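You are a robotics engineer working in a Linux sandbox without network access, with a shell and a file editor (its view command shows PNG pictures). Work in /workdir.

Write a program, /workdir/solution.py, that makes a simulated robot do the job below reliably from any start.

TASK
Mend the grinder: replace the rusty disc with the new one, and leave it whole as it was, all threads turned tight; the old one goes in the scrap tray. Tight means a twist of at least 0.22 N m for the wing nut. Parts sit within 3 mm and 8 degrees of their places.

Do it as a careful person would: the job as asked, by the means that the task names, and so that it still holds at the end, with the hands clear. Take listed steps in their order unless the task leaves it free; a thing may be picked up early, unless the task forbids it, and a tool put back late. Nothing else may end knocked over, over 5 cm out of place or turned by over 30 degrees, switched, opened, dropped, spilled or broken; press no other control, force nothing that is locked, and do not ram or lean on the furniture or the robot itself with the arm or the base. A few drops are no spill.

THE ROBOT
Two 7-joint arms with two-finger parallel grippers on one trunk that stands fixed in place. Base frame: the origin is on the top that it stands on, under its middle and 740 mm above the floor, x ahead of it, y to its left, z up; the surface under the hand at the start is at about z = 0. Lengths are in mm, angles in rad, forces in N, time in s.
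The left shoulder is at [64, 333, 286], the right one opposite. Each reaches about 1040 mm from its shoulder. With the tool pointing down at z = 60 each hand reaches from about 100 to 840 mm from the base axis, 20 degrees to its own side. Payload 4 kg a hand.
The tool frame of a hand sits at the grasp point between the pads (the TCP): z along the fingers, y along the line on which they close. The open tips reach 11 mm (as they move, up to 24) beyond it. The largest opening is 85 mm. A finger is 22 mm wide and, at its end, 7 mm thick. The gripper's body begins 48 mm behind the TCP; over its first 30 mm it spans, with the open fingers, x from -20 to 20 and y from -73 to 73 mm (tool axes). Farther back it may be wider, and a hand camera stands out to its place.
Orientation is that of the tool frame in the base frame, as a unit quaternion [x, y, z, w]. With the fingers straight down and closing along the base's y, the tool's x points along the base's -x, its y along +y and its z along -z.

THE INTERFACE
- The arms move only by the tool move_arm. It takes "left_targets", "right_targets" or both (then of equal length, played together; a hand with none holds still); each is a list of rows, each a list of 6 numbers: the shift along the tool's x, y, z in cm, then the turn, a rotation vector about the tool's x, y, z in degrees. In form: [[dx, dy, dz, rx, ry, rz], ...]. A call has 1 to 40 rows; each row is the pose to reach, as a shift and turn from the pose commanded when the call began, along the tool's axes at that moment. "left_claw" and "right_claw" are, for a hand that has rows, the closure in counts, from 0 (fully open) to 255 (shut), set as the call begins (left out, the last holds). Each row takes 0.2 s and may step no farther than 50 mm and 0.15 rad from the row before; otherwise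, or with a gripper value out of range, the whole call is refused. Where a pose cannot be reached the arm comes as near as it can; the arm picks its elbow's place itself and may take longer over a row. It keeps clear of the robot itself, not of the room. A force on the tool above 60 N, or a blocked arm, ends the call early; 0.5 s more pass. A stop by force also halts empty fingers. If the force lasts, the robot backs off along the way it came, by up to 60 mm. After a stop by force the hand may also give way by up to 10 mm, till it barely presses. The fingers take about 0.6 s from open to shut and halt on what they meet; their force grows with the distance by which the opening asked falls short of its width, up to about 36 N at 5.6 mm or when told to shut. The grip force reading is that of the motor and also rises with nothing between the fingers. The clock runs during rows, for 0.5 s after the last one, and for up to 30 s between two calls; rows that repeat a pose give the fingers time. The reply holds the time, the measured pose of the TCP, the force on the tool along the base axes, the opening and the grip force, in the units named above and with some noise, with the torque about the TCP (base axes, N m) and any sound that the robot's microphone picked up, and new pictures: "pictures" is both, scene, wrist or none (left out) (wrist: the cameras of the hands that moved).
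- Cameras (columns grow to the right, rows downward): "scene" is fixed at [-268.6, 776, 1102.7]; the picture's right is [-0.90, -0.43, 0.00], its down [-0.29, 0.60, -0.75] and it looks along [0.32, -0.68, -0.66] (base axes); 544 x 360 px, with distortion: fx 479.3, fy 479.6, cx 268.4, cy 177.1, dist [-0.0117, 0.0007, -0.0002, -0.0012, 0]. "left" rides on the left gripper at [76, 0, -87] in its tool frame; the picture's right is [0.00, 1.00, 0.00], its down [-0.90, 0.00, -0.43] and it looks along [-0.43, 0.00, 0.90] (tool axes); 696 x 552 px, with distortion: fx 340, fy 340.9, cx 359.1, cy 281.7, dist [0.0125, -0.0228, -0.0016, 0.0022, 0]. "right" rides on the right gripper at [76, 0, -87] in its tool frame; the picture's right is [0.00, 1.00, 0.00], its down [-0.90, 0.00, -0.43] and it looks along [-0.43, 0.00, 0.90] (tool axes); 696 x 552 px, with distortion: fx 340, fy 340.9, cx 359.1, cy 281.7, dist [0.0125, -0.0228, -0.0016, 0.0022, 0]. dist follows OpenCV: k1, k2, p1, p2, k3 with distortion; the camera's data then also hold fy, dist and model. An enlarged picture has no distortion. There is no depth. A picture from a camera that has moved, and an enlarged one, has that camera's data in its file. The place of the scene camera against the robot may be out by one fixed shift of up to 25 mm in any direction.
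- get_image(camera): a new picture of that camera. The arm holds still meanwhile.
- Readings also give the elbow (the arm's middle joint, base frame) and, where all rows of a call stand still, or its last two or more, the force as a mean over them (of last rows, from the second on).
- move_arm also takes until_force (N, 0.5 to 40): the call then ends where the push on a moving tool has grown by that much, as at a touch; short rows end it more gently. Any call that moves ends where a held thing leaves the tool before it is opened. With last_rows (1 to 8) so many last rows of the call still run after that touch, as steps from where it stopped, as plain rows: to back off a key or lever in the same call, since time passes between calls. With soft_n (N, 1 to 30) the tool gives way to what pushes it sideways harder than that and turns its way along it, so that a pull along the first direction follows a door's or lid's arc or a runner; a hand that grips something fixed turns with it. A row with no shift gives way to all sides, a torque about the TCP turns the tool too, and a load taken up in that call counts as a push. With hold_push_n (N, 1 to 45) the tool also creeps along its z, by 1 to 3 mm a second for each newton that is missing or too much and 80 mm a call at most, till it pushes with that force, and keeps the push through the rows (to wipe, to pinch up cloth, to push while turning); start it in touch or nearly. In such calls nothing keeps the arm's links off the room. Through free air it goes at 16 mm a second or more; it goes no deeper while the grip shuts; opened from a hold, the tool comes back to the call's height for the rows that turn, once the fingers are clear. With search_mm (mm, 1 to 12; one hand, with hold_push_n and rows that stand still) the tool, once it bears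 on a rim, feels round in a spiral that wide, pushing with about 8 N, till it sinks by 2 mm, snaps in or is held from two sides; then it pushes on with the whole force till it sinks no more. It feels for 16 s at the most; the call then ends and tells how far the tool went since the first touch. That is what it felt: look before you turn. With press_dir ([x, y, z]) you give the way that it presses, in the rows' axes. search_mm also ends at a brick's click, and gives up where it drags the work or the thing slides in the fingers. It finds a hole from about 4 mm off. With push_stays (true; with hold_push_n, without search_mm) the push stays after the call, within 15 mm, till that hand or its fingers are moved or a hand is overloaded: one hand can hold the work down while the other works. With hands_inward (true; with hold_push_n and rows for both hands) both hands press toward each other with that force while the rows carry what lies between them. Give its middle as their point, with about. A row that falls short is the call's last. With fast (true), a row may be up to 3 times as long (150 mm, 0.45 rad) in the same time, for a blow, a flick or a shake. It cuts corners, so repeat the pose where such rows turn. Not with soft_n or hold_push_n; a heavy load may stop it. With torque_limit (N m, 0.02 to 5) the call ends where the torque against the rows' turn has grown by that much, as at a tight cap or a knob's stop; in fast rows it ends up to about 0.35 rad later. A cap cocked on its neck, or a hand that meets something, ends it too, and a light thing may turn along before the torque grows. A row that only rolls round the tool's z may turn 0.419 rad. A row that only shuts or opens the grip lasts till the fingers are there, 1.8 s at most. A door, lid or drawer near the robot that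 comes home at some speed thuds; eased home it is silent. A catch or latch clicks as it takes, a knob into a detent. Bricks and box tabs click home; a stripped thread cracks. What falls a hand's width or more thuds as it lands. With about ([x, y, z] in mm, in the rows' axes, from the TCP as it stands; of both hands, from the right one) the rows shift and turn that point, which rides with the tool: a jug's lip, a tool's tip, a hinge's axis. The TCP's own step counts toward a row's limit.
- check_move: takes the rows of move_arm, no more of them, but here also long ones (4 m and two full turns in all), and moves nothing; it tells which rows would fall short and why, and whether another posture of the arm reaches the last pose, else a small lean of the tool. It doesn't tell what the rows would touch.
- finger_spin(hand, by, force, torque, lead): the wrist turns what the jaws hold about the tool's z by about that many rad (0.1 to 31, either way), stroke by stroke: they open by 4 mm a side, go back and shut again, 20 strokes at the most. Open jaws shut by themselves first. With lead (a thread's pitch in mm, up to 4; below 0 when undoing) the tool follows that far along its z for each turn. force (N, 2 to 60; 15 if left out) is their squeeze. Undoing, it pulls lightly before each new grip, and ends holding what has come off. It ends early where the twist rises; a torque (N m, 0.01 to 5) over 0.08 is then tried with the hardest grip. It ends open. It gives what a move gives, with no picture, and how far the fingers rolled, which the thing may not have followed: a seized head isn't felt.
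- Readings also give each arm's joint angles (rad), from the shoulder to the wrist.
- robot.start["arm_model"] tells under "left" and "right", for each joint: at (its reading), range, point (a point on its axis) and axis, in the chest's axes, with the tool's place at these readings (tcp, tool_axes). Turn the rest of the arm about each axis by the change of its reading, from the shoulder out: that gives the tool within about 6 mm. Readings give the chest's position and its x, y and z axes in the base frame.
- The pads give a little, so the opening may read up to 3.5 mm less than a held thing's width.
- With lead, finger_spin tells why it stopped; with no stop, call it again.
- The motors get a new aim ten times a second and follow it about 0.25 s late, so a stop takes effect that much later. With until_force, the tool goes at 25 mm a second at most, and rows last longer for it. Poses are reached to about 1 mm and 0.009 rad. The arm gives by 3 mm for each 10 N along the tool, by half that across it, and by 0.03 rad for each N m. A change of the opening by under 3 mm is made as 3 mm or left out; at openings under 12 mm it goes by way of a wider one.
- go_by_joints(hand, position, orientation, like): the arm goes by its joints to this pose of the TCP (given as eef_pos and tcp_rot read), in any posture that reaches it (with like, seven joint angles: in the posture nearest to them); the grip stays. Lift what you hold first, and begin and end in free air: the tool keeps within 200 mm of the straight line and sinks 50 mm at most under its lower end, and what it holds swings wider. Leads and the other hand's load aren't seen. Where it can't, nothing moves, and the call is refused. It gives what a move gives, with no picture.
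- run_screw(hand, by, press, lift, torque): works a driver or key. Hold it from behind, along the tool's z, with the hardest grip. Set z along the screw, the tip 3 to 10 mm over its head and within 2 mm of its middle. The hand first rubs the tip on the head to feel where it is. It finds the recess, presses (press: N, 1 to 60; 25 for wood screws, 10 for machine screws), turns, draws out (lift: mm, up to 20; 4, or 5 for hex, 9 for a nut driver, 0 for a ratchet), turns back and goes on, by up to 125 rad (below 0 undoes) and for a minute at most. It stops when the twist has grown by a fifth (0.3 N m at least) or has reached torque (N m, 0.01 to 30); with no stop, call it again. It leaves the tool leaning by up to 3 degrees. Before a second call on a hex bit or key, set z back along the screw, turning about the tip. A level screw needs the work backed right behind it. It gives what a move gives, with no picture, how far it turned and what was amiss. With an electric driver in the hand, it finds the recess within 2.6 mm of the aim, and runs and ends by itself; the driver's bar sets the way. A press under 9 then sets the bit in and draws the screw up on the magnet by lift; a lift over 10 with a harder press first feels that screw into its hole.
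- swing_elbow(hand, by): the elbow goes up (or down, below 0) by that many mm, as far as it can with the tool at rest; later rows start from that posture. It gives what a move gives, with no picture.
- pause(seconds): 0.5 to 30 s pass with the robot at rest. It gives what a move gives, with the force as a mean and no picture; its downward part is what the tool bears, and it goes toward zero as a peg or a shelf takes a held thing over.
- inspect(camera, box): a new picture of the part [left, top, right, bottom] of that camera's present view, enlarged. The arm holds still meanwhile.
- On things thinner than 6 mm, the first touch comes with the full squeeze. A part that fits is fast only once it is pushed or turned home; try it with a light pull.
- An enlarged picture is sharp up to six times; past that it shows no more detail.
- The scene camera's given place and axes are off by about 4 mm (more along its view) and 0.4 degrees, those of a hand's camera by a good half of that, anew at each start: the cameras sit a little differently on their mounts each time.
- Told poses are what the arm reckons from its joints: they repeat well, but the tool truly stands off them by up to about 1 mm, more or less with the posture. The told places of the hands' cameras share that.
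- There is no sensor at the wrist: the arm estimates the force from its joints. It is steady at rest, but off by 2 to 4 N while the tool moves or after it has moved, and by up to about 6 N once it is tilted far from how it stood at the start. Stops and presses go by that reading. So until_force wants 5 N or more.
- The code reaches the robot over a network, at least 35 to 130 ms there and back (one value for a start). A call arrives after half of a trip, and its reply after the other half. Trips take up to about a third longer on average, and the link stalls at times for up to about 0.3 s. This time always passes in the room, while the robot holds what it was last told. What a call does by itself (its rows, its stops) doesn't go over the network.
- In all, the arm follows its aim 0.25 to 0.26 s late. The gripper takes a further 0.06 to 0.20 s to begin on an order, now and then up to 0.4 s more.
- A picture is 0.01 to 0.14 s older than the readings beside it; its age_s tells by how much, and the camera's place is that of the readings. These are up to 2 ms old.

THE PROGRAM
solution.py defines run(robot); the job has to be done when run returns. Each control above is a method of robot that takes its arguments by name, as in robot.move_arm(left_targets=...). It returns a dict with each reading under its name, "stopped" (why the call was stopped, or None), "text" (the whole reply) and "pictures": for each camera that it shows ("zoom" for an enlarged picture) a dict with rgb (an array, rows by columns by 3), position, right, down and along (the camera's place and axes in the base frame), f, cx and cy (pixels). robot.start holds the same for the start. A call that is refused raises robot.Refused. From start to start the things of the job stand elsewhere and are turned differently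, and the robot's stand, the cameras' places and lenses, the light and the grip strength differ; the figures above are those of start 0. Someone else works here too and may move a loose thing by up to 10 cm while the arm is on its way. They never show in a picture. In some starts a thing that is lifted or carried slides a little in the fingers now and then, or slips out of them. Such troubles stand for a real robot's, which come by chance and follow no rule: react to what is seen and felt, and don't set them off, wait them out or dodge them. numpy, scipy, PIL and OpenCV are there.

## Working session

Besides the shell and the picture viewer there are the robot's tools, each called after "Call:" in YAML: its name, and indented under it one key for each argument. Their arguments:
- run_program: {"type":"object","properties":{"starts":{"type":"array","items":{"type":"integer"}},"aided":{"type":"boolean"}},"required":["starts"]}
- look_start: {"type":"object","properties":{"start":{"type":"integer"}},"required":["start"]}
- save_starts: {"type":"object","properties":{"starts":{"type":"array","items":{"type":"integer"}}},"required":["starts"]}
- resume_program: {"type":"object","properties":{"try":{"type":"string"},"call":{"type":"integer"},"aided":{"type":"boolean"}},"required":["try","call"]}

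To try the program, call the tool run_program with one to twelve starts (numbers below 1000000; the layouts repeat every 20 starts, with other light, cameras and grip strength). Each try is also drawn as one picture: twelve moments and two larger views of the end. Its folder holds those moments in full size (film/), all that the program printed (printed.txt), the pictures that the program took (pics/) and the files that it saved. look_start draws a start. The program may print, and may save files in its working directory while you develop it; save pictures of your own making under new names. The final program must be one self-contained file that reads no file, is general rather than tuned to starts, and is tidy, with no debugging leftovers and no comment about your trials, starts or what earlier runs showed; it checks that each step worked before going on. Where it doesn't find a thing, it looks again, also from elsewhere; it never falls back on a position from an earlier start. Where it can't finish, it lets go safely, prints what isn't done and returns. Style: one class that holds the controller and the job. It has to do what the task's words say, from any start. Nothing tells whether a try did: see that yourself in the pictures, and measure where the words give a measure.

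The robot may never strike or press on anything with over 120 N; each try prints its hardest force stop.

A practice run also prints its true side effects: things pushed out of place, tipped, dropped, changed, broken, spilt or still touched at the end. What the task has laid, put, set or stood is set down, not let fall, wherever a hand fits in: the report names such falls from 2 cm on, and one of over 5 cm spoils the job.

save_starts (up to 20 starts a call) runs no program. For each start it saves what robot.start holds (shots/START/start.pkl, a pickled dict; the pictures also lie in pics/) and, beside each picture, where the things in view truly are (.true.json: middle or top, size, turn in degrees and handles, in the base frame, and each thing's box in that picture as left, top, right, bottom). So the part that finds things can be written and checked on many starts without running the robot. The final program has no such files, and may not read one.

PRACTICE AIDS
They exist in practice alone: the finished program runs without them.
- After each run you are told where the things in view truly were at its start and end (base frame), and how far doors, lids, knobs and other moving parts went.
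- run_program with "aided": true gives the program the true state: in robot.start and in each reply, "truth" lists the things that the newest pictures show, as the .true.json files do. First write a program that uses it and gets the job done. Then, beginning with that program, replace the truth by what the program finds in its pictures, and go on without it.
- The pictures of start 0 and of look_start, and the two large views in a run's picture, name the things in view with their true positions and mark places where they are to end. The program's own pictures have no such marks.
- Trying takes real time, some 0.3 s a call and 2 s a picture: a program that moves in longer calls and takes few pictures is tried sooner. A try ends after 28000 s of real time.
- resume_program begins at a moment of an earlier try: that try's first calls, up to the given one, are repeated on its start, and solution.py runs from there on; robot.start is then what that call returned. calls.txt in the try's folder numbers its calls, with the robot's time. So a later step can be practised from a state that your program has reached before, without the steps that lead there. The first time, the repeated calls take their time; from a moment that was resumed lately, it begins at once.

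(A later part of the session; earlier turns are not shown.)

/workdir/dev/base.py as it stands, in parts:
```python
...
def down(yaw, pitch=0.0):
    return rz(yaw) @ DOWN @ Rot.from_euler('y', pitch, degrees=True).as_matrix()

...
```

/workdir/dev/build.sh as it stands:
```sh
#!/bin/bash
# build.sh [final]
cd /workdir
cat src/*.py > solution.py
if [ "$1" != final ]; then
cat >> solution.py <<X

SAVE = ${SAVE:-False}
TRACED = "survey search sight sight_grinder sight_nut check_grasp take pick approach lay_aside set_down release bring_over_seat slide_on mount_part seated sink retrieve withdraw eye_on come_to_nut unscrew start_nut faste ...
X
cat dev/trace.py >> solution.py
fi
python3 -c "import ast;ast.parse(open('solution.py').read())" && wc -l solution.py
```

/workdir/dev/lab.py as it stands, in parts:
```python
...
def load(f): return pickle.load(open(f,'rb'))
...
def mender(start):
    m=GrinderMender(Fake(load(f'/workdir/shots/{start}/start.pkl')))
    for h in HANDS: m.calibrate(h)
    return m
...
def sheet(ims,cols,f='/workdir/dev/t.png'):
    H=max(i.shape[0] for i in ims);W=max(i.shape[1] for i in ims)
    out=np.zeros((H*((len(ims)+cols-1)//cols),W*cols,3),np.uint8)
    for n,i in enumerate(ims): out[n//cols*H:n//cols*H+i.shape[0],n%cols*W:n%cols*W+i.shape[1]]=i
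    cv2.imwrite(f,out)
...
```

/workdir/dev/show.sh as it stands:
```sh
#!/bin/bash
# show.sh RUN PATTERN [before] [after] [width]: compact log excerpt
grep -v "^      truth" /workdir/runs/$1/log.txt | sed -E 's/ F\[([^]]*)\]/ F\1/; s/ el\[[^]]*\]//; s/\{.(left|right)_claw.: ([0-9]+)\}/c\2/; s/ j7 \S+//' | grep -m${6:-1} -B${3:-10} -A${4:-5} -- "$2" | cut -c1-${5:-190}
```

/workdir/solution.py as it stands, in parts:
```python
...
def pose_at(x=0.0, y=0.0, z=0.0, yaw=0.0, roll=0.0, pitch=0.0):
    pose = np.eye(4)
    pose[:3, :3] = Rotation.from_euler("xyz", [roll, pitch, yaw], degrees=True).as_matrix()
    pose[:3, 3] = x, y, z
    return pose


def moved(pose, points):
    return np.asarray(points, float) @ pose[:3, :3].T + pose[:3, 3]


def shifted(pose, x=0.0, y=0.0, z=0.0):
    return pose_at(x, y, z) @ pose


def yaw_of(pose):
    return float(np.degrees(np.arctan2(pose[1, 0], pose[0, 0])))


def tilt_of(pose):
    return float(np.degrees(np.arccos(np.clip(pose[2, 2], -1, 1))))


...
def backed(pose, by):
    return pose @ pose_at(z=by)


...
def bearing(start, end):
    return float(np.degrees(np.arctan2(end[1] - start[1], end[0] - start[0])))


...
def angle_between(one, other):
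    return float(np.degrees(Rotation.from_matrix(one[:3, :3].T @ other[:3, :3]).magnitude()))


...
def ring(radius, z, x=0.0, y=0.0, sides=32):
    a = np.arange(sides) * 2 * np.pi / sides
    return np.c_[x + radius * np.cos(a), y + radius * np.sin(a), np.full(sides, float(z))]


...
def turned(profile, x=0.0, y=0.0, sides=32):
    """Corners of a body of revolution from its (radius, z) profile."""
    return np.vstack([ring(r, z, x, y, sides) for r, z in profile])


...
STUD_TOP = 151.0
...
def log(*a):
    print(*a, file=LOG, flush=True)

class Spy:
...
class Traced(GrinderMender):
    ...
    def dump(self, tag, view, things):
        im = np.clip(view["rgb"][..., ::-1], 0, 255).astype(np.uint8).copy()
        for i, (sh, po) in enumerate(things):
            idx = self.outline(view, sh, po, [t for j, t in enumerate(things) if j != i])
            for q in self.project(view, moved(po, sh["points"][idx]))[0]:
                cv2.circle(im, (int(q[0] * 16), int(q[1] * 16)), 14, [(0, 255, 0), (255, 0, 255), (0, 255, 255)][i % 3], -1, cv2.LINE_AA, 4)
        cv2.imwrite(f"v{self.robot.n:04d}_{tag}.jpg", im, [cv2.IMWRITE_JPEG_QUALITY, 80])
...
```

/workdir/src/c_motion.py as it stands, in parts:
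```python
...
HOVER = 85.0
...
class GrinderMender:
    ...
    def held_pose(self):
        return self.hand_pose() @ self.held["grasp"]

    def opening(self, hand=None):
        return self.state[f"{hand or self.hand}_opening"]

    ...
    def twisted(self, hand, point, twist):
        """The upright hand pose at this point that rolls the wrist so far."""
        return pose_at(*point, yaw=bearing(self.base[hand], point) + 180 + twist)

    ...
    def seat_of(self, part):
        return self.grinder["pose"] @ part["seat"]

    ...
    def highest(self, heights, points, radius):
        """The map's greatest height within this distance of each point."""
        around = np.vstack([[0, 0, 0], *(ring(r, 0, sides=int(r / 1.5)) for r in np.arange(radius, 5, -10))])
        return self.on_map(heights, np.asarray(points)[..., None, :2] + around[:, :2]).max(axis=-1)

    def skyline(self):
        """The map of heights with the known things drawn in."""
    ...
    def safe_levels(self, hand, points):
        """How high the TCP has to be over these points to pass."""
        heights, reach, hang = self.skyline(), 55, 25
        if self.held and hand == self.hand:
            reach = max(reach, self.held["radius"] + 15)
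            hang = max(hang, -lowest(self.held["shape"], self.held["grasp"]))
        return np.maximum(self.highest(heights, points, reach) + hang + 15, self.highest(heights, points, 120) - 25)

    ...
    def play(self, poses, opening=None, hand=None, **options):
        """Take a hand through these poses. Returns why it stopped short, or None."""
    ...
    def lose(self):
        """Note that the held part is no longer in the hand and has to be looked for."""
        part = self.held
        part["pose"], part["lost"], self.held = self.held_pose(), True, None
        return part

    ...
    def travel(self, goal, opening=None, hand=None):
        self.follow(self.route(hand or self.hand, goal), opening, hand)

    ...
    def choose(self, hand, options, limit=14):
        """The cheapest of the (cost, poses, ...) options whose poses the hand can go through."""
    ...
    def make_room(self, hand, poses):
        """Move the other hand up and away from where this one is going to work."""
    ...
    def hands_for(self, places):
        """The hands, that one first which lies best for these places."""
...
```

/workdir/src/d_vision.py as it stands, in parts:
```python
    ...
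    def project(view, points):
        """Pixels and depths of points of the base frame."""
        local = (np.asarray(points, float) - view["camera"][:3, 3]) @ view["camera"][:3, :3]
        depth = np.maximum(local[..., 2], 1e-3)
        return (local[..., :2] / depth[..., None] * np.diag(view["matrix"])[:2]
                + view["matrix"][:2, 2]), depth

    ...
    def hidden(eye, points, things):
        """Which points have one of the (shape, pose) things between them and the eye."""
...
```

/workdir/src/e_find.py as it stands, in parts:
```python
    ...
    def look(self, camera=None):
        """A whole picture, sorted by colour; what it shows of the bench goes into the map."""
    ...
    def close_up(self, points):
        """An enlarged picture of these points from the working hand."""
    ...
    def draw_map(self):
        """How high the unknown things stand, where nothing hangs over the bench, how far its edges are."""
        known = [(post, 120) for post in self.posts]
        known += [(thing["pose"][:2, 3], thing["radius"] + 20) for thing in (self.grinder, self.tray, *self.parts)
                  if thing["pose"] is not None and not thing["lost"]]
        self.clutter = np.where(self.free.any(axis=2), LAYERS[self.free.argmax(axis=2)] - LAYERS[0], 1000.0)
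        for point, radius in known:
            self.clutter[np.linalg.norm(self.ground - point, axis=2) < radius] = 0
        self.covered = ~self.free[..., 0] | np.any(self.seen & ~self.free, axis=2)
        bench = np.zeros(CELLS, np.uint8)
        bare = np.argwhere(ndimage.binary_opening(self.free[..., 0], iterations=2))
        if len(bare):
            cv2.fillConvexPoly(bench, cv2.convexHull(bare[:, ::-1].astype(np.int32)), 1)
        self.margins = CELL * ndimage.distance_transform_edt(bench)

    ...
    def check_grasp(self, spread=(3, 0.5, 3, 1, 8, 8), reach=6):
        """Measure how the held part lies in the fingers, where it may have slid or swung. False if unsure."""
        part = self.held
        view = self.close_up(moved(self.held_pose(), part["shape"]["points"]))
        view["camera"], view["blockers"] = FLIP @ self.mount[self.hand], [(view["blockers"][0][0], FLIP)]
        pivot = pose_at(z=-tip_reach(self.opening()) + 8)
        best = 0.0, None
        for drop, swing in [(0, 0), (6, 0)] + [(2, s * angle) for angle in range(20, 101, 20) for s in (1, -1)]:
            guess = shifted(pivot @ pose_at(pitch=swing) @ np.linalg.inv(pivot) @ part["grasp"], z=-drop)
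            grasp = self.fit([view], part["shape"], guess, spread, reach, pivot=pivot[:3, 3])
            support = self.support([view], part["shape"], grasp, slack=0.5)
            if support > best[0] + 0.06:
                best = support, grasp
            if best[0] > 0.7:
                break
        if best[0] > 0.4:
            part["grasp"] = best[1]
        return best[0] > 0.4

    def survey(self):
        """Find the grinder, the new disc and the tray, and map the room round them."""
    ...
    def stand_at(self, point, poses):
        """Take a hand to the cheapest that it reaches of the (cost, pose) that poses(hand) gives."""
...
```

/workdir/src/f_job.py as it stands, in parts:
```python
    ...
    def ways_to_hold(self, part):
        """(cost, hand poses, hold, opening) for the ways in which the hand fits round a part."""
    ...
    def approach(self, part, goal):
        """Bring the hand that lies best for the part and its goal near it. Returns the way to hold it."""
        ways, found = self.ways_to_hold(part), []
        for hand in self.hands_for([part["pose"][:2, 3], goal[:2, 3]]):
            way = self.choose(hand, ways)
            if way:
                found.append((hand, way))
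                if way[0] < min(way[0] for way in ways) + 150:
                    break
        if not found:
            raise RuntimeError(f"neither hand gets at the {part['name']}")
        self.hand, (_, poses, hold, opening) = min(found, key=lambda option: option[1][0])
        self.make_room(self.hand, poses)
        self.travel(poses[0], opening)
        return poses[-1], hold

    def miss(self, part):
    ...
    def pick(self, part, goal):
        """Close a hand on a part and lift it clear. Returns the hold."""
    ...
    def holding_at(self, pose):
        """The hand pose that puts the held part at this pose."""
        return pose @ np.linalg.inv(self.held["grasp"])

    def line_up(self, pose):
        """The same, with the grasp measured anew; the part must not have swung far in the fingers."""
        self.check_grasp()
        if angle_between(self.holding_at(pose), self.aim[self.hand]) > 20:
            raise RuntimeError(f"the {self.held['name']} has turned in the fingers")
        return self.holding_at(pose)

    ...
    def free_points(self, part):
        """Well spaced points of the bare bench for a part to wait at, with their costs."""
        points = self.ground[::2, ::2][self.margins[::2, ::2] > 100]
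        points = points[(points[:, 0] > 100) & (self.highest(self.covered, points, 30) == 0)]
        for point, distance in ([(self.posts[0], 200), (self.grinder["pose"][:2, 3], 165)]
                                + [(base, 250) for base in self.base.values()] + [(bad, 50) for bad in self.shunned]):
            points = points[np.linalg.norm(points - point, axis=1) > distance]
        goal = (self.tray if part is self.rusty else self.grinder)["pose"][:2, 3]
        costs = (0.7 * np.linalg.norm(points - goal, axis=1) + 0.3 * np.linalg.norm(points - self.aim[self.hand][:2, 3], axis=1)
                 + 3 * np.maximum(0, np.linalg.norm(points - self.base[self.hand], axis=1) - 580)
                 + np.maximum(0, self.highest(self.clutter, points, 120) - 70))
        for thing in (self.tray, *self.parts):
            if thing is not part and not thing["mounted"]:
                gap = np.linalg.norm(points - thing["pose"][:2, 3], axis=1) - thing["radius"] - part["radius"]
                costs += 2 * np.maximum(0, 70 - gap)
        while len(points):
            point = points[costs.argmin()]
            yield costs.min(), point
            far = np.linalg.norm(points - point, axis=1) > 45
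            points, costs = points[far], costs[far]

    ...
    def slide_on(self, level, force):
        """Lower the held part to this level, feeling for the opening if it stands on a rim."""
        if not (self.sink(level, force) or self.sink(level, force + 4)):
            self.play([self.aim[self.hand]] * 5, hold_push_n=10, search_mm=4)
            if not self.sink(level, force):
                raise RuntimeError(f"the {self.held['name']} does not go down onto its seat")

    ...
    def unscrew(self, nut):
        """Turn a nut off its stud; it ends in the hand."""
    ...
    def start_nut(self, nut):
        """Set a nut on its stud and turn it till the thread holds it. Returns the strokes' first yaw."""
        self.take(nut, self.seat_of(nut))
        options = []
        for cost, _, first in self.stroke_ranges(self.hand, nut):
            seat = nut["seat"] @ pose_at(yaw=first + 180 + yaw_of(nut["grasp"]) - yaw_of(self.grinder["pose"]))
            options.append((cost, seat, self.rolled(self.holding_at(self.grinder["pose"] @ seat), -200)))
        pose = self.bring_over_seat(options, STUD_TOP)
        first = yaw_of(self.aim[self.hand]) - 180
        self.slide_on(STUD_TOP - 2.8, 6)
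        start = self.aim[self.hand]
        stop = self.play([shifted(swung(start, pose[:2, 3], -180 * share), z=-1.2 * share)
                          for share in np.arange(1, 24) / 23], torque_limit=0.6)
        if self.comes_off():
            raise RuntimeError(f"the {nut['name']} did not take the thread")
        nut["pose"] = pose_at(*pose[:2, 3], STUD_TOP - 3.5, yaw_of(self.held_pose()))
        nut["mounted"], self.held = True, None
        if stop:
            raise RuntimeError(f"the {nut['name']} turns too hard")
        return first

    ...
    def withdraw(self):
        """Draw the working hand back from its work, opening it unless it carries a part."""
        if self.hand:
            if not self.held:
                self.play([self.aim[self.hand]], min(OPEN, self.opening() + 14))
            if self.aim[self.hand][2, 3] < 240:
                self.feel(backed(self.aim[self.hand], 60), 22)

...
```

```bash
cd /workdir && cat > dev/sub.py <<'EOF'
def sub(f,a,b,n=1):
    f='/workdir/'+f; s=open(f).read(); assert s.count(a)>=1,(f,a); assert n!=1 or s.count(a)==1,('many',f,a); open(f,'w').write(s.replace(a,b))
def between(f,a,b,new):
    f='/workdir/'+f; s=open(f).read(); i=s.index(a); j=s.index(b,i+1); open(f,'w').write(s[:i]+new+s[j:])
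EOF
cd dev && python3 - <<'EOF'
from sub import *
sub('src/e_find.py','''        self.covered = ~self.free[..., 0] | np.any(self.seen & ~self.free, axis=2)
''','''        tall = ndimage.binary_opening((self.clutter > 100) & self.seen[..., 0], iterations=2)
        roofed = ndimage.binary_opening(np.any(self.seen & ~self.free, axis=2))
        self.covered = ~self.free[..., 0] | roofed & ndimage.binary_dilation(tall, iterations=12)
''')
sub('src/e_find.py','''        for drop, swing in [(0, 0), (6, 0)] + [(2, s * angle) for angle in range(20, 101, 20) for s in (1, -1)]:
            guess = shifted(pivot @ pose_at(pitch=swing) @ np.linalg.inv(pivot) @ part["grasp"], z=-drop)
''','''        changes = [np.eye(4), pose_at(z=-6), pose_at(yaw=20), pose_at(yaw=-20)]
        for change in changes + [pose_at(z=-2, pitch=s * angle) for angle in range(20, 101, 20) for s in (1, -1)]:
            guess = pivot @ change @ np.linalg.inv(pivot) @ part["grasp"]
''')
sub('src/e_find.py','if best[0] > 0.7:','if best[0] > 0.8:')
sub('src/f_job.py','if angle_between(self.holding_at(pose), self.aim[self.hand]) > 20:','if tilt_of(np.linalg.inv(self.aim[self.hand]) @ self.holding_at(pose)) > 20:')
sub('src/f_job.py','self.slide_on(STUD_TOP - 2.8, 6)','self.slide_on(STUD_TOP - 3.7, 6)')
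between('src/f_job.py','        ways, found = self.ways_to_hold(part), []','        self.make_room(self.hand, poses)','''        ways, found = self.ways_to_hold(part), []
        for hand in self.hands_for([part["pose"][:2, 3], goal[:2, 3]]):
            way = self.choose(hand, ways)
            if way:
                point = (goal @ part["holds"][0]["pose"])[:3, 3]
                ends = [self.twisted(hand, point, twist) for twist in (-120, -60, 0, 60, 120)]
                stranded = not self.choose(hand, [(0.0, [backed(end, HOVER), end]) for end in ends])
                found.append((way[0] + 250 * stranded, hand, way))
                if found[-1][0] < min(way[0] for way in ways) + 150:
                    break
        if not found:
            raise RuntimeError(f"neither hand gets at the {part['name']}")
        _, self.hand, (_, poses, hold, opening) = min(found, key=lambda option: option[0])
''')
sub('src/c_motion.py','''        heights, reach, hang = self.skyline(), 55, 25
''','''        heights, reach, hang = self.skyline(), 55, 25
        if any(part["lost"] for part in self.parts):
            heights[np.linalg.norm(self.ground - self.grinder["pose"][:2, 3], axis=2) < 130] = 215
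''')
sub('src/f_job.py','''            if thing is not part and not thing["mounted"]:
                gap =''','''            if thing is not part and not thing["mounted"] and not thing["lost"]:
                gap =''')
sub('src/f_job.py','''        points = points[(points[:, 0] > 100) & (self.highest(self.covered, points, 30) == 0)]
''','''        points = points[(points[:, 0] > 100) & (self.highest(self.covered, points, 30) == 0)
                        & (np.linalg.norm(points - self.base[self.hand], axis=1) < 700)]
''')
EOF
cat > /workdir/dev/drops.py <<'EOF'


# ---- experiment: let parts go over the grinder and photograph how they lie
def run(robot):
    m = Traced(Spy(robot))
    rng = np.random.default_rng(int(abs(robot.start["left_eef_pos"][0] * 1000 + robot.start["right_eef_pos"][1] * 77)) % 100000)
    m.survey()
    G = m.grinder["pose"]
    records = []
    def shots(part):
        views = []
        for place in moved(G, ring(110, 270, sides=4) @ pose_at(yaw=45)[:3, :3].T):
            pose = pose_at(*place, bearing(place, G[:3, 3]))
            if m.stand_at(place[:2], lambda hand: [(abs(yaw), pose @ pose_at(yaw=yaw)) for yaw in (0, -25, 25)]):
                v = m.close_up(moved(G, turned([(135, 60), (135, 170)])))
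                views.append({**v, "rgb": v["rgb"].astype(np.uint8), "truth": m.robot.truth})
        return views
    def drop(part):
        seat = m.seat_of(part)
        lift = {"nut": 10, "bridge": 22, "disc": 23}[part["kind"]]
        if rng.random() < 0.3:
            offset, z = rng.normal(0, 0.7, 2), seat[2, 3] + lift + rng.uniform(0, 15)
        else:
            a = rng.uniform(0, 2 * np.pi); offset = rng.uniform(5, 110) * np.array([np.cos(a), np.sin(a)])
            z = m.safe_levels(m.hand, (seat[:2, 3] + offset)[None])[0] + part["grasp"][2, 3]
            z = max(z, seat[2, 3] + 30)
        goal = m.holding_at(pose_at(*(seat[:2, 3] + offset), z, yaw_of(m.held_pose()) + rng.normal(0, 1) * np.linalg.norm(offset) * 0.2))
        m.travel(goal)
        at = m.held_pose()
        m.lose()
        m.play([m.aim[m.hand]] * 5, m.opening() + 8)
        m.withdraw()
        views = shots(part)
        seen = {}
        for v in views:
            for t in v["truth"]:
                if "centre" in t and t["name"].split()[-1] == part["kind"] and (part["kind"] != "disc" or t["name"] == part["name"]):
                    seen[tuple(np.round(np.array(t["centre"]) / 5))] = t
        if not seen:
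            m.look("scene"); m.look()
            seen = {i: t for i, t in enumerate(m.robot.truth) if "centre" in t and t["name"].split()[-1] == part["kind"]}
        info = [(np.round(moved(np.linalg.inv(G), t["centre"])).astype(int).tolist(), round(t["tilt"])) for t in seen.values()]
        print(part["name"], "from", np.round(moved(np.linalg.inv(G), at[:3, 3])).astype(int).tolist(), "->", info)
        records.append({"part": part["name"], "views": views, "at": at, "G": m.grinder["pose"], "truth": list(seen.values()),
                        "state": {p["name"]: (p["pose"], p["mounted"], p["lost"]) for p in m.parts}, "tray": m.tray["pose"]})
        pickle.dump(records, open("drops.pkl", "wb"))
        return info
    try:
        for nut in m.nuts:
            m.unscrew(nut)
            info = drop(nut)
            if any(abs(c[0] - nut["seat"][0, 3]) < 3 and abs(c[1]) < 3 and c[2] > 150 for c, t in info):
                nut["lost"], nut["mounted"], nut["pose"] = False, True, shifted(m.seat_of(nut), z=7.5)
                m.unscrew(nut); drop(nut)
        for part in (m.bridge, m.rusty):
            for again in range(3):
                m.pick(part, m.seat_of(part))
                info = drop(part)
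                if not any(np.abs(np.array(c) - [0, 0, 153 if part is m.bridge else 114]).max() < 2.5 for c, t in info):
                    break
                part["lost"], part["mounted"], part["pose"] = False, True, m.seat_of(part)
            if part is m.bridge and any(c[2] > 100 for c, t in info):
                break
        m.pick(m.new, m.seat_of(m.new))
        drop(m.new)
    except Exception as e:
        log(traceback.format_exc()); print("ended:", repr(e)[:100])
EOF
cd /workdir; dev/build.sh; cat dev/drops.py >> solution.py
```

```text
1747 solution.py
```

Call:
run_program:
  starts: [40,41,42,43,44,45,46,48,49,51,52,53]
  aided: true

```text
start 40: the program ran to its end; ended at 425 s after 197 calls; force stops 0; side effects: none; picture: runs/015_start40/film.png
truly, at the start (base frame, mm): new disc middle [250.0, 1.0, 14.0], turned 76.0 degrees; pressure bridge middle [276.0, -290.0, 153.0], turned 135.0 degrees; wing nut middle [327.0, -341.0, 152.0], turned 135.0 degrees; wing nut middle [225.0, -239.0, 152.0], turned 135.0 degrees; rusty disc middle [276.0, -290.0, 114.0], turned 135.0 degrees; scrap tray top [470.0, -458.0, 4.0], turned 121.0 degrees; scrap tray middle [470.0, -458.0, 20.0], turned 121.0 degrees
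truly, at the end (base frame, mm): new disc middle [250.0, 1.0, 14.0], turned 76.0 degrees; pressure bridge middle [276.0, -290.0, 153.0], turned 135.0 degrees; wing nut middle [279.0, -409.0, 12.0], turned 79.0 degrees; wing nut middle [202.0, -251.0, 16.0], turned 118.0 degrees; rusty disc middle [276.0, -290.0, 114.0], turned 135.0 degrees; scrap tray top [470.0, -458.0, 4.0], turned 121.0 degrees; scrap tray middle [470.0, -458.0, 20.0], turned 121.0 degrees; scrubbing brush middle [243.0, -752.0, 42.0], turned 141.0 degrees
first wing nut from [47, 54, 191] -> [([-72, 0, 152], 0), ([80, 25, 16], 144)]
second wing nut from [-72, 0, 154] -> [([-72, 0, 159], 0), ([80, 25, 16], 144)]
ended: RuntimeError('the arm did not get through (stopped in row 2 (right hand): the held thing left the to

start 41: the program ran to its end; ended at 657 s after 330 calls; force stops 0; side effects: mill plate old was dropped, not set down; mill plate was dropped, not set down; mill bridge was dropped, not set down; picture: runs/015_start41/film.png
truly, at the start (base frame, mm): new disc middle [299.0, -436.0, 14.0], turned -5.0 degrees; pressure bridge middle [260.0, -200.0, 153.0], turned -90.0 degrees; wing nut middle [260.0, -128.0, 152.0], turned -90.0 degrees; wing nut middle [260.0, -272.0, 152.0], turned -90.0 degrees; rusty disc middle [260.0, -200.0, 114.0], turned -90.0 degrees; scrap tray top [181.0, 36.0, 4.0], turned -57.0 degrees; leaflet middle [527.0, -554.0, 133.0], turned -93.0 degrees; scrubbing brush middle [610.0, 103.0, 42.0], turned -84.0 degrees; scrap tray middle [181.0, 36.0, 20.0], turned -57.0 degrees
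truly, at the end (base frame, mm): new disc middle [143.0, -90.0, 14.0], turned 147.0 degrees; pressure bridge middle [213.0, -337.0, 12.0], turned 94.0 degrees; wing nut middle [346.0, -91.0, 7.0], turned 120.0 degrees; wing nut middle [41.0, -474.0, 7.0], turned -57.0 degrees; rusty disc middle [-8.0, -236.0, 14.0], turned 127.0 degrees; scrap tray top [199.0, 88.0, 4.0], turned -50.0 degrees; scrap tray middle [199.0, 88.0, 20.0], turned -50.0 degrees
first wing nut from [55, -24, 191] -> [([-72, -1, 152], 0), ([274, -220, 7], 120)]
second wing nut from [-73, 0, 162] -> [([-109, 85, 7], 120), ([274, -220, 7], 120)]
bridge from [-1, -1, 154] -> [([-1, -1, 153], 0)]
bridge from [22, -50, 229] -> [([137, -48, 12], 90)]
rusty disc from [-10, -82, 229] -> [([36, -269, 14], 180)]
new disc from [-76, -43, 229] -> [([-110, -118, 14], 180)]

start 42: the program ran to its end; ended at 570 s after 320 calls; force stops 0; side effects: mill plate old was dropped, not set down; picture: runs/015_start42/film.png
truly, at the start (base frame, mm): new disc middle [307.0, -292.0, 14.0], turned 21.0 degrees; pressure bridge middle [219.0, -64.0, 153.0], turned -45.0 degrees; wing nut middle [168.0, -13.0, 152.0], turned -45.0 degrees; wing nut middle [270.0, -115.0, 152.0], turned -45.0 degrees; rusty disc middle [219.0, -64.0, 114.0], turned -45.0 degrees; scrap tray top [97.0, 132.0, 4.0], turned -33.0 degrees; leaflet middle [611.0, -164.0, 133.0], turned -64.0 degrees
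truly, at the end (base frame, mm): new disc middle [509.0, -163.0, 14.0], turned -80.0 degrees; pressure bridge middle [-23.0, -186.0, 12.0], turned -32.0 degrees; wing nut middle [47.0, -54.0, 7.0], turned 145.0 degrees; wing nut middle [209.0, -199.0, 11.0], turned 126.0 degrees; rusty disc middle [276.0, 200.0, 14.0], turned 40.0 degrees; scrap tray top [97.0, 132.0, 4.0], turned -33.0 degrees
first wing nut from [42, -100, 171] -> [([-72, 0, 152], 0), ([88, -103, 11], 0)]
second wing nut from [-72, -1, 153] -> [([-129, -115, 7], 120), ([88, -103, 11], 0)]
bridge from [-16, -18, 230] -> [([-85, -257, 12], 90)]
rusty disc from [-39, 9, 230] -> [([-146, 227, 14], 0)]
new disc from [30, 68, 230] -> [([275, 135, 14], 0)]

start 43: the program ran to its end; ended at 231 s after 119 calls; force stops 0; side effects: none; picture: runs/015_start43/film.png
truly, at the start (base frame, mm): new disc middle [180.0, 195.0, 14.0], turned 142.0 degrees; pressure bridge middle [361.0, 276.0, 153.0], turned -135.0 degrees; wing nut middle [412.0, 327.0, 152.0], turned -135.0 degrees; wing nut middle [310.0, 225.0, 152.0], turned -135.0 degrees; rusty disc middle [361.0, 276.0, 114.0], turned -135.0 degrees; scrap tray top [531.0, 448.0, 4.0], turned -114.0 degrees; leaflet middle [237.0, -75.0, 133.0], turned -143.0 degrees; scrap tray middle [531.0, 448.0, 20.0], turned -114.0 degrees
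truly, at the end (base frame, mm): new disc middle [180.0, 195.0, 14.0], turned 142.0 degrees; pressure bridge middle [361.0, 276.0, 153.0], turned -135.0 degrees; wing nut middle [412.0, 327.0, 152.0], turned -135.0 degrees; wing nut middle [429.0, 170.0, 7.0], turned -55.0 degrees; rusty disc middle [361.0, 276.0, 114.0], turned -135.0 degrees; scrap tray top [531.0, 448.0, 4.0], turned -114.0 degrees; leaflet middle [237.0, -75.0, 133.0], turned -143.0 degrees; scrap tray middle [531.0, 448.0, 20.0], turned -114.0 degrees
first wing nut from [75, 1, 159] -> [([-72, 1, 152], 0), ([72, 1, 159], 0)]
ended: RuntimeError('the first wing nut slipped out of the fingers')

start 44: the program ran to its end; ended at 564 s after 307 calls; force stops 0; side effects: mill plate old was dropped, not set down; mill bridge was dropped, not set down; mill plate was dropped, not set down; picture: runs/015_start44/film.png
truly, at the start (base frame, mm): new disc middle [334.0, -234.0, 14.0], turned -76.0 degrees; pressure bridge middle [290.0, -64.0, 153.0], turned -45.0 degrees; wing nut middle [239.0, -13.0, 152.0], turned -45.0 degrees; wing nut middle [341.0, -115.0, 152.0], turned -45.0 degrees; rusty disc middle [290.0, -64.0, 114.0], turned -45.0 degrees; scrap tray top [143.0, 133.0, 4.0], turned -33.0 degrees
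truly, at the end (base frame, mm): 
first wing nut from [85, -9, 171] -> [([-72, -1, 152], 0), ([233, -81, 7], 120)]
second wing nut from [-140, -35, 230] -> [([-140, -35, 11], 0), ([233, -81, 7], 120)]
bridge from [-8, 55, 230] -> [([-25, 245, 12], 90)]
rusty disc from [22, -17, 229] -> [([258, -192, 14], 180)]
new disc from [88, 39, 229] -> []

start 45: the program ran to its end; ended at 508 s after 265 calls; force stops 0; side effects: none; picture: runs/015_start45/film.png
truly, at the start (base frame, mm): new disc middle [351.0, -439.0, 14.0], turned -156.0 degrees; pressure bridge middle [360.0, -250.0, 153.0], turned -90.0 degrees; wing nut middle [360.0, -178.0, 152.0], turned -90.0 degrees; wing nut middle [360.0, -322.0, 152.0], turned -90.0 degrees; rusty disc middle [360.0, -250.0, 114.0], turned -90.0 degrees; scrap tray top [218.0, -100.0, 4.0], turned -117.0 degrees; leaflet middle [637.0, -580.0, 133.0], turned -95.0 degrees
truly, at the end (base frame, mm): new disc middle [437.0, -456.0, 14.0], turned -155.0 degrees; pressure bridge middle [360.0, -246.0, 174.0], turned -90.0 degrees; wing nut middle [370.0, -31.0, 8.0], turned 60.0 degrees; wing nut middle [360.0, -316.0, 173.0], turned 64.0 degrees; rusty disc middle [360.0, -250.0, 114.0], turned -90.0 degrees; scrap tray top [218.0, -100.0, 4.0], turned -117.0 degrees; leaflet middle [637.0, -580.0, 133.0], turned -95.0 degrees; scrap tray middle [218.0, -100.0, 20.0], turned -117.0 degrees
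first wing nut from [72, 0, 152] -> [([-72, 0, 152], 0), ([72, 0, 159], 0)]
first wing nut from [71, 0, 157] -> [([-72, 0, 152], 0), ([62, 4, 155], 49)]
second wing nut from [-120, 74, 230] -> [([-219, 10, 8], 90), ([62, 4, 155], 49)]
bridge from [-1, 0, 155] -> [([-4, 0, 174], 0)]
ended: RuntimeError('the new disc is not where it should be')

start 46: the program ran to its end; ended at 516 s after 285 calls; force stops 0; side effects: none; picture: runs/015_start46/film.png
truly, at the start (base frame, mm): new disc middle [442.0, -208.0, 14.0], turned 7.0 degrees; pressure bridge middle [290.0, -64.0, 153.0], turned -45.0 degrees; wing nut middle [239.0, -13.0, 152.0], turned -45.0 degrees; wing nut middle [341.0, -115.0, 152.0], turned -45.0 degrees; rusty disc middle [290.0, -64.0, 114.0], turned -45.0 degrees; scrap tray top [102.0, 104.0, 4.0], turned -47.0 degrees; leaflet middle [661.0, -106.0, 133.0], turned -33.0 degrees
truly, at the end (base frame, mm): new disc middle [442.0, -208.0, 14.0], turned 7.0 degrees; pressure bridge middle [325.0, 103.0, 12.0], turned -29.0 degrees; wing nut middle [359.0, -216.0, 8.0], turned 119.0 degrees; wing nut middle [288.0, -120.0, 23.0], turned -165.0 degrees; rusty disc middle [290.0, -63.0, 114.0], turned -45.0 degrees; scrap tray top [102.0, 104.0, 4.0], turned -47.0 degrees; scrap tray middle [102.0, 104.0, 20.0], turned -47.0 degrees; leaflet middle [661.0, -106.0, 133.0], turned -33.0 degrees
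first wing nut from [72, -6, 191] -> [([-72, 0, 152], 0), ([39, -41, 23], 0)]
second wing nut from [-11, -34, 230] -> [([157, -58, 8], 90), ([39, -41, 23], 0)]
bridge from [1, -2, 166] -> [([0, 0, 153], 0)]
bridge from [-33, 38, 230] -> [([-93, 143, 12], 90)]
ended: RuntimeError('the rusty disc slipped out of the fingers')

start 48: the program ran to its end; ended at 675 s after 436 calls; force stops 0; side effects: mill plate old was dropped, not set down; picture: runs/015_start48/film.png
truly, at the start (base frame, mm): new disc middle [61.0, -199.0, 14.0], turned -88.0 degrees; pressure bridge middle [260.0, -50.0, 153.0], turned -90.0 degrees; wing nut middle [260.0, 22.0, 152.0], turned -90.0 degrees; wing nut middle [260.0, -122.0, 152.0], turned -90.0 degrees; rusty disc middle [260.0, -50.0, 114.0], turned -90.0 degrees; scrap tray top [206.0, 196.0, 4.0], turned -98.0 degrees
truly, at the end (base frame, mm): new disc middle [122.0, -229.0, 14.0], turned 19.0 degrees; pressure bridge middle [351.0, -154.0, 28.0], turned -30.0 degrees; wing nut middle [408.0, -133.0, 8.0], turned 155.0 degrees; wing nut middle [194.0, -149.0, 8.0], turned -45.0 degrees; rusty disc middle [463.0, -66.0, 14.0], turned -13.0 degrees; scrap tray top [206.0, 196.0, 4.0], turned -98.0 degrees; scrap tray middle [206.0, 196.0, 20.0], turned -98.0 degrees
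first wing nut from [71, 0, 159] -> [([-72, 0, 152], 0), ([100, -66, 8], 90)]
second wing nut from [-48, 1, 230] -> [([-49, 1, 152], 0), ([100, -66, 8], 90)]
bridge from [0, -1, 153] -> [([0, -1, 153], 0)]
bridge from [1, -1, 162] -> [([0, 0, 153], 0)]
bridge from [17, 40, 230] -> [([104, 91, 28], 153)]
rusty disc from [2, -1, 128] -> [([0, 0, 114], 0)]
rusty disc from [-28, 45, 229] -> [([15, 203, 14], 0)]
new disc from [47, -32, 229] -> [([180, -137, 14], 180)]

start 49: the program ran to its end; ended at 642 s after 395 calls; force stops 0; side effects: mill plate old was dropped, not set down; picture: runs/015_start49/film.png
truly, at the start (base frame, mm): new disc middle [249.0, -244.0, 14.0], turned -38.0 degrees; pressure bridge middle [260.0, -50.0, 153.0], turned -90.0 degrees; wing nut middle [260.0, 22.0, 152.0], turned -90.0 degrees; wing nut middle [260.0, -122.0, 152.0], turned -90.0 degrees; rusty disc middle [260.0, -50.0, 114.0], turned -90.0 degrees; scrap tray top [240.0, 183.0, 4.0], turned -124.0 degrees; leaflet middle [448.0, -429.0, 133.0], turned -87.0 degrees; scrap tray middle [240.0, 183.0, 20.0], turned -124.0 degrees
truly, at the end (base frame, mm): new disc middle [517.0, 155.0, 14.0], turned -20.0 degrees; pressure bridge middle [216.0, 49.0, 16.0], turned -142.0 degrees; wing nut middle [325.0, -191.0, 11.0], turned -67.0 degrees; rusty disc middle [6.0, -149.0, 14.0], turned -35.0 degrees; scrap tray top [247.0, 197.0, 4.0], turned -119.0 degrees; scrap tray middle [247.0, 197.0, 20.0], turned -119.0 degrees; leaflet middle [448.0, -429.0, 133.0], turned -87.0 degrees
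first wing nut from [68, 22, 191] -> [([-72, 1, 152], 0), ([141, 65, 11], 0)]
second wing nut from [-60, 19, 230] -> [([-56, 85, 11], 0), ([141, 65, 11], 0)]
bridge from [0, 1, 159] -> [([1, 1, 153], 0)]
bridge from [1, 2, 164] -> [([0, 1, 153], 0)]
bridge from [-54, -72, 230] -> [([-100, -43, 16], 120)]
rusty disc from [10, -20, 229] -> [([98, -254, 14], 180)]
new disc from [61, 12, 229] -> [([-205, 258, 14], 0)]

start 51: the program ran to its end; ended at 613 s after 347 calls; force stops 0; side effects: mill plate on the floor; mill plate old was dropped, not set down; picture: runs/015_start51/film.png
truly, at the start (base frame, mm): new disc middle [529.0, -207.0, 14.0], turned 141.0 degrees; pressure bridge middle [361.0, -134.0, 153.0], turned -45.0 degrees; wing nut middle [310.0, -83.0, 152.0], turned -45.0 degrees; wing nut middle [412.0, -185.0, 152.0], turned -45.0 degrees; rusty disc middle [361.0, -134.0, 114.0], turned -45.0 degrees; scrap tray top [127.0, -123.0, 4.0], turned -26.0 degrees
truly, at the end (base frame, mm): new disc middle [-1050.0, 1772.0, -726.0], turned -86.0 degrees; pressure bridge middle [344.0, -289.0, 12.0], turned -19.0 degrees; wing nut middle [226.0, -187.0, 8.0], turned 94.0 degrees; wing nut middle [372.0, -336.0, 11.0], turned -92.0 degrees; rusty disc middle [324.0, 147.0, 14.0], turned -107.0 degrees; scrap tray top [126.0, -123.0, 4.0], turned -26.0 degrees; scrap tray middle [126.0, -123.0, 20.0], turned -26.0 degrees
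first wing nut from [18, -71, 171] -> [([-72, 0, 152], 0), ([150, -136, 11], 0)]
second wing nut from [-68, -70, 230] -> [([-58, -133, 8], 90), ([150, -136, 11], 0)]
bridge from [53, -12, 230] -> [([97, -123, 12], 90)]
rusty disc from [1, -2, 135] -> [([0, -1, 114], 0)]
rusty disc from [-29, 72, 229] -> [([-224, 173, 14], 0)]
new disc from [88, 37, 230] -> [([-2342, 287, -692], 90), ([-2344, 361, -726], 180)]

start 52: the program ran to its end; ended at 487 s after 235 calls; force stops 0; side effects: none; picture: runs/015_start52/film.png
truly, at the start (base frame, mm): new disc middle [458.0, -331.0, 14.0], turned -43.0 degrees; pressure bridge middle [361.0, -134.0, 153.0], turned -45.0 degrees; wing nut middle [310.0, -83.0, 152.0], turned -45.0 degrees; wing nut middle [412.0, -185.0, 152.0], turned -45.0 degrees; rusty disc middle [361.0, -134.0, 114.0], turned -45.0 degrees; scrap tray top [264.0, 89.0, 4.0], turned -55.0 degrees; scrubbing brush middle [393.0, 327.0, 42.0], turned -39.0 degrees; scrap tray middle [264.0, 89.0, 20.0], turned -55.0 degrees
truly, at the end (base frame, mm): new disc middle [458.0, -331.0, 14.0], turned -43.0 degrees; pressure bridge middle [481.0, 68.0, 23.0], turned 0.0 degrees; wing nut middle [310.0, -37.0, 8.0], turned 134.0 degrees; wing nut middle [342.0, -239.0, 11.0], turned -109.0 degrees; rusty disc middle [360.0, -135.0, 114.0], turned -45.0 degrees; scrap tray top [264.0, 89.0, 4.0], turned -55.0 degrees; scrap tray middle [264.0, 89.0, 20.0], turned -55.0 degrees
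first wing nut from [23, -76, 171] -> [([-72, 1, 152], 0), ([60, -88, 11], 0)]
second wing nut from [-73, 0, 154] -> [([-72, 1, 159], 0), ([60, -88, 11], 0)]
second wing nut from [-114, -38, 230] -> [([-105, 34, 8], 90), ([60, -88, 11], 0)]
ended: RuntimeError('the bridge slipped out of the fingers')

start 53: the program ran to its end; ended at 586 s after 342 calls; force stops 0; side effects: mill plate old was dropped, not set down; picture: runs/015_start53/film.png
truly, at the start (base frame, mm): new disc middle [359.0, -342.0, 14.0], turned 96.0 degrees; pressure bridge middle [361.0, -134.0, 153.0], turned -45.0 degrees; wing nut middle [310.0, -83.0, 152.0], turned -45.0 degrees; wing nut middle [412.0, -185.0, 152.0], turned -45.0 degrees; rusty disc middle [361.0, -134.0, 114.0], turned -45.0 degrees; scrap tray top [259.0, 115.0, 4.0], turned -51.0 degrees; scrap tray middle [259.0, 115.0, 20.0], turned -51.0 degrees; leaflet middle [712.0, -176.0, 133.0], turned -41.0 degrees
truly, at the end (base frame, mm): 
first wing nut from [54, 19, 191] -> [([-72, -1, 152], 0), ([286, 106, 7], 120)]
second wing nut from [6, -9, 230] -> [([-94, -192, 7], 120), ([286, 106, 7], 120)]
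bridge from [-28, 8, 230] -> [([104, 67, 14], 116)]
rusty disc from [3, -15, 229] -> [([84, -80, 14], 180)]
new disc from [-63, -40, 229] -> []
```

```bash
cd /workdir
for s in 40 43 46 52; do echo "== $s"; dev/show.sh 015_start$s "left the tool" 7 1 170; done; for s in 20 34 36; do echo "== $s"; dev/show.sh 012_start$s "left the tool" 5 0 170; done
```

```text
== 40
      #191 support 0.87 at (275.8 -289.3 -1.0 | r0.1 p0.2 y135.1)
      #191 support 0.95 at (326.7 -340.0 148.1 | r0.1 p-0.1 y-89.0)
   #192 t412.2 r 1  (326.5 -340.5 208.4 | r0.0 p0.2 y91.1) F-1.1, -0.8, 0.7 Tz-0.01 o54.7 
   #193 t416.4 r 18 {'until_force': 10} (326.8 -340.1 174.1 | r0.0 p0.2 y91.1) F0.0, -0.2, 0.9 Tz0.18 o54.7 
   #194 t418.2 r 6 c90 (326.9 -340.2 174.2 | r0.0 p0.2 y91.1) F-0.1, -0.2, 0.9 Tz0.16 o54.7 
   #195 t419.3 r 1 c255 (326.6 -340.2 174.2 | r0.1 p0.2 y90.8) F-1.0, -1.1, 1.0 Tz0.13 o16.8 
   #196 t423.7 r 18  (332.2 -329.9 177.2 | r0.8 p1.0 y-91.1) F11.5, 22.9, 2.7 Tz0.0 o27.6 
   #197 t424.7 r 2  (326.6 -340.5 177.5 | r0.2 p0.0 y-92.1) F0.5, 0.1, -0.6 Tz-0.11 o0.0 heard: thud / stopped in row 2 (right hand): the held thing left the tool; the co
!! unscrew: the arm did not get through (stopped in row 2 (right hand): the held thing left the tool; the commanded pose is now the measured one)
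== 43
      #112 support 0.94 at (309.9 224.8 148.1 | r-0.2 p0.0 y-115.9)
   #113 t218.7 r 1  (309.8 224.8 209.2 | r-0.0 p0.2 y-116.0) F-0.7, -0.2, 0.5 Tz-0.11 o55.3 
   #114 t222.9 r 18 {'until_force': 10} (310.2 225.1 174.2 | r0.1 p0.1 y-116.0) F0.8, -0.4, 0.2 Tz-0.03 o55.3 
   #115 t224.7 r 6 c90 (310.2 225.1 174.3 | r-0.0 p0.2 y-116.0) F0.8, -0.5, 0.4 Tz-0.05 o55.3 
   #116 t225.8 r 1 c255 (310.0 225.2 174.3 | r-0.1 p0.2 y-116.0) F0.3, -0.3, 0.2 Tz-0.01 o16.8 
   #117 t228.6 r 10  (301.3 235.4 176.6 | r0.9 p1.1 y-24.1) F-7.8, 19.3, -2.7 Tz-0.6 o28.4 
   #118 t229.6 r 2  (300.9 234.6 180.0 | r1.1 p1.2 y-23.2) F-9.0, 15.7, -1.1 Tz-0.15 o27.5 
   #119 t230.5 r 5  (310.8 224.8 189.6 | r0.2 p0.0 y-24.2) F0.3, 0.3, -0.6 Tz-0.14 o0.0 stopped in row 3 (right hand): the held thing left the tool; the commanded pose is
!! unscrew: the first wing nut slipped out of the fingers
== 46
   #280 t509.6 r 16 {'until_force': 10} (290.8 -64.0 138.7 | r0.1 p0.1 y-105.0) F0.4, 0.0, 1.3 Tz0.14 o55.2 
   #281 t510.4 r 1  (290.8 -64.0 139.0 | r0.1 p0.1 y-105.0) F0.4, 0.1, 1.4 Tz0.11 o55.2 
   #282 t511.1 r 1  (290.0 -64.8 139.2 | r0.1 p0.1 y-105.0) F0.5, -1.5, 2.0 Tz0.09 o55.2 
   #283 t512.3 r 1 c255 (289.9 -64.4 139.1 | r-0.1 p0.1 y-105.0) F-2.3, 0.8, 1.3 Tz0.1 o30.0 
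check_grasp t512.3 #283  
      #284 support 0.90 at (-0.2 0.1 -39.3 | r-0.1 p0.2 y60.4)
      held at True (290.0 -64.2 99.8 | r-0.1 p0.3 y-44.6) grasp (-0.2 0.1 -39.3 | r-0.1 p0.2 y60.4)
   #285 t515.7 r 15 {'until_force': 22} (290.7 -64.6 168.6 | r0.0 p0.3 y-105.0) F1.7, -0.4, 0.7 Tz-0.25 o0.0 stopped in row 15 (right hand): the held thing left the tool;
!! pick: the rusty disc slipped out of the fingers
== 52
   #230 t479.4 l 15 {'until_force': 10} (360.1 -134.2 178.5 | r0.0 p0.3 y135.0) F-0.3, 0.2, 0.7 Tz-0.02 o54.7 
   #231 t480.2 l 1  (360.3 -134.1 178.9 | r0.0 p0.3 y135.0) F-0.3, 0.1, 0.8 Tz0.0 o54.7 
   #232 t481.6 l 1 c255 (360.4 -134.1 178.9 | r0.2 p0.2 y135.0) F0.1, 0.2, 0.8 Tz0.0 o7.7 
check_grasp t481.6 #232  
      #233 support 0.90 at (0.5 -0.0 -49.5 | r0.2 p0.2 y180.0)
      held at True (360.1 -133.9 129.4 | r0.1 p-0.0 y-45.1) grasp (0.5 -0.0 -49.5 | r0.2 p0.2 y180.0)
   #234 t485.4 l 15 {'until_force': 22} (360.5 -134.2 209.7 | r0.0 p0.3 y135.0) F0.2, 0.7, -5.5 Tz-0.02 o7.7 
   #235 t486.9 l 7  (411.0 -107.2 279.6 | r0.1 p0.1 y126.0) F-0.9, 0.2, -0.4 Tz0.17 o0.0 stopped in row 5 (left hand): the held thing left the tool; the commanded pose is
Traceback (most recent call last):
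== 20
   #65 t165.5 r 1  (225.1 -239.4 173.4 | r0.1 p-0.1 y-61.0) F5.9, -2.9, 0.4 Tz0.04 o15.7 
   #66 t171.5 r 23 c90 (223.1 -238.8 173.2 | r-0.2 p0.1 y118.6) F1.3, -0.1, 1.8 Tz0.19 o54.7 
   #67 t172.9 r 1 c255 (224.1 -238.4 173.4 | r-0.3 p0.1 y118.7) F2.9, 0.4, 1.0 Tz0.11 o15.7 
   #68 t177.1 r 18  (224.4 -239.2 173.9 | r-0.0 p-0.2 y-61.1) F4.5, -2.2, 0.2 Tz0.12 o15.7 
   #69 t178.1 r 2  (223.1 -239.0 176.8 | r-0.2 p-0.1 y-61.3) F0.2, 0.1, 0.1 Tz0.08 o15.7 
   #70 t179.9 r 5  (222.9 -238.7 202.2 | r-0.1 p-0.1 y-61.5) F1.3, -1.3, -0.8 Tz0.06 o0.0 stopped in row 5 (right hand): the held thing left the tool; the commanded pose 
== 34
sight_in_hand t376.5 #168  
      #169 support 0.90 at (1.0 -0.2 -54.5 | r0.4 p0.2 y179.6)
      held at (310.2 299.7 129.4 | r0.1 p-0.1 y90.0)
   #170 t378.2 l 5  (310.3 299.9 214.3 | r0.2 p0.3 y-89.6) F0.4, 0.4, -3.6 Tz-0.11 o7.6 
lay_aside t378.2 #170
   #172 t379.6 l 19  (313.9 327.0 292.6 | r0.3 p-0.2 y-90.6) F-0.1, 0.0, -0.2 Tz-0.2 o0.0 stopped in row 4 (left hand): the held thing left the tool; the commanded pose i
== 36
bring_over_seat t671.2 #375  
   #376 check left_targets 33 left hand would fall short: row 29, 30, 31, 32, 33 (row 29: the arm would meet the robot's body; short by 0.0 mm and 1.257 rad; another post
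   #377 check left_targets 34 left hand would fall short: row 27, 28, 29, 30, 31, 32, 33, 34 (row 27: the arm would meet the robot's body; short by 0.0 mm and 1.326 rad; 
   #378 check left_targets 33 left hand would fall short: row 31, 32, 33 (row 31: the arm would meet the robot's body; short by 0.0 mm and 1.344 rad; another posture of t
   #379 check left_targets 34 left hand would fall short: row 25, 26, 27, 28, 29, 30, 31, 32 (row 25: the arm would meet the robot's body; short by 0.0 mm and 1.239 rad; 
   #381 t673.6 l 11  (316.8 -114.6 230.7 | r0.1 p-0.2 y-111.3) F1.1, -0.4, -0.7 Tz-0.06 o0.0 heard: thud / stopped in row 8 (left hand): the held thing left the tool; the
```

```bash
cd /workdir/dev && cat > dr.py <<'EOF'
from lab import *
def recs():
    for f in sorted(glob.glob('/workdir/runs/015_*/drops.pkl')):
        for i,r in enumerate(load(f)): yield f.split('/')[-2][-2:]+'.%d'%i, r
if __name__=='__main__':
    m=mender(0); ims=[]
    want=[('48',0),('51',1),('40',0),('45',1),('48',1),('48',4),('49',4),('53',2),('45',3),('53',3),('46',0),('52',2)]
    R=dict(recs())
    for s,i in want:
        r=R[f'{s}.{i}']
        best=None
        for t in r['truth']:
            if len(r['truth'])>1 and (t['tilt']<1 and abs(t['centre'][2]-152)<1 and abs(abs(moved(np.linalg.inv(r['G']),t['centre'])[0])-72)<3): continue
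            if any(p[0] is not None and p[2] and n!=r['part'] and 'nut' in n for n,p in r['state'].items()) and r['part'].endswith('nut'):
                prev=R[f'{s}.{i-1}']['truth']
                if any(np.allclose(t['centre'],q['centre'],atol=2) for q in prev): continue
            for v in r['views']:
                px,d=m.project(v,np.array(t['centre'],float))
                H,W=v['rgb'].shape[:2]
                c=min(px[0],W-px[0],px[1],H-px[1])
                hid=m.hidden(v['camera'][:3,3],np.array([t['centre']],float),[(m.frame,r['G']),(m.stand,r['G'])])[0]
                if best is None or c-300*hid>best[0]: best=(c-300*hid,v,px,d,t)
        _,v,px,d,t=best
        rad={'nut':35,'bridge':100,'disc':70}[r['part'].split()[-1]]*v['matrix'][0,0]/d
        M=np.array([[160/rad,0,160-px[0]*160/rad],[0,160/rad,160-px[1]*160/rad]])
        im=cv2.warpAffine(v['rgb'][...,::-1].copy(),M,(320,320),flags=cv2.INTER_CUBIC)
        cv2.putText(im,f"{s}.{i} t{t['tilt']} {t['foot_top_z']}",(3,14),0,0.45,(0,255,0),1); ims.append(im)
    sheet(ims,4); print(v['rgb'].shape, t)
EOF
python3 dr.py
```

```text
(549, 696, 3) {'name': 'wing nut', 'centre': [310.0, -37.0, 8.0], 'size': [42.0, 17.0, 22.0], 'yaw': 134.0, 'tilt': 90, 'foot_top_z': [-6.0, 23.0]}
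```

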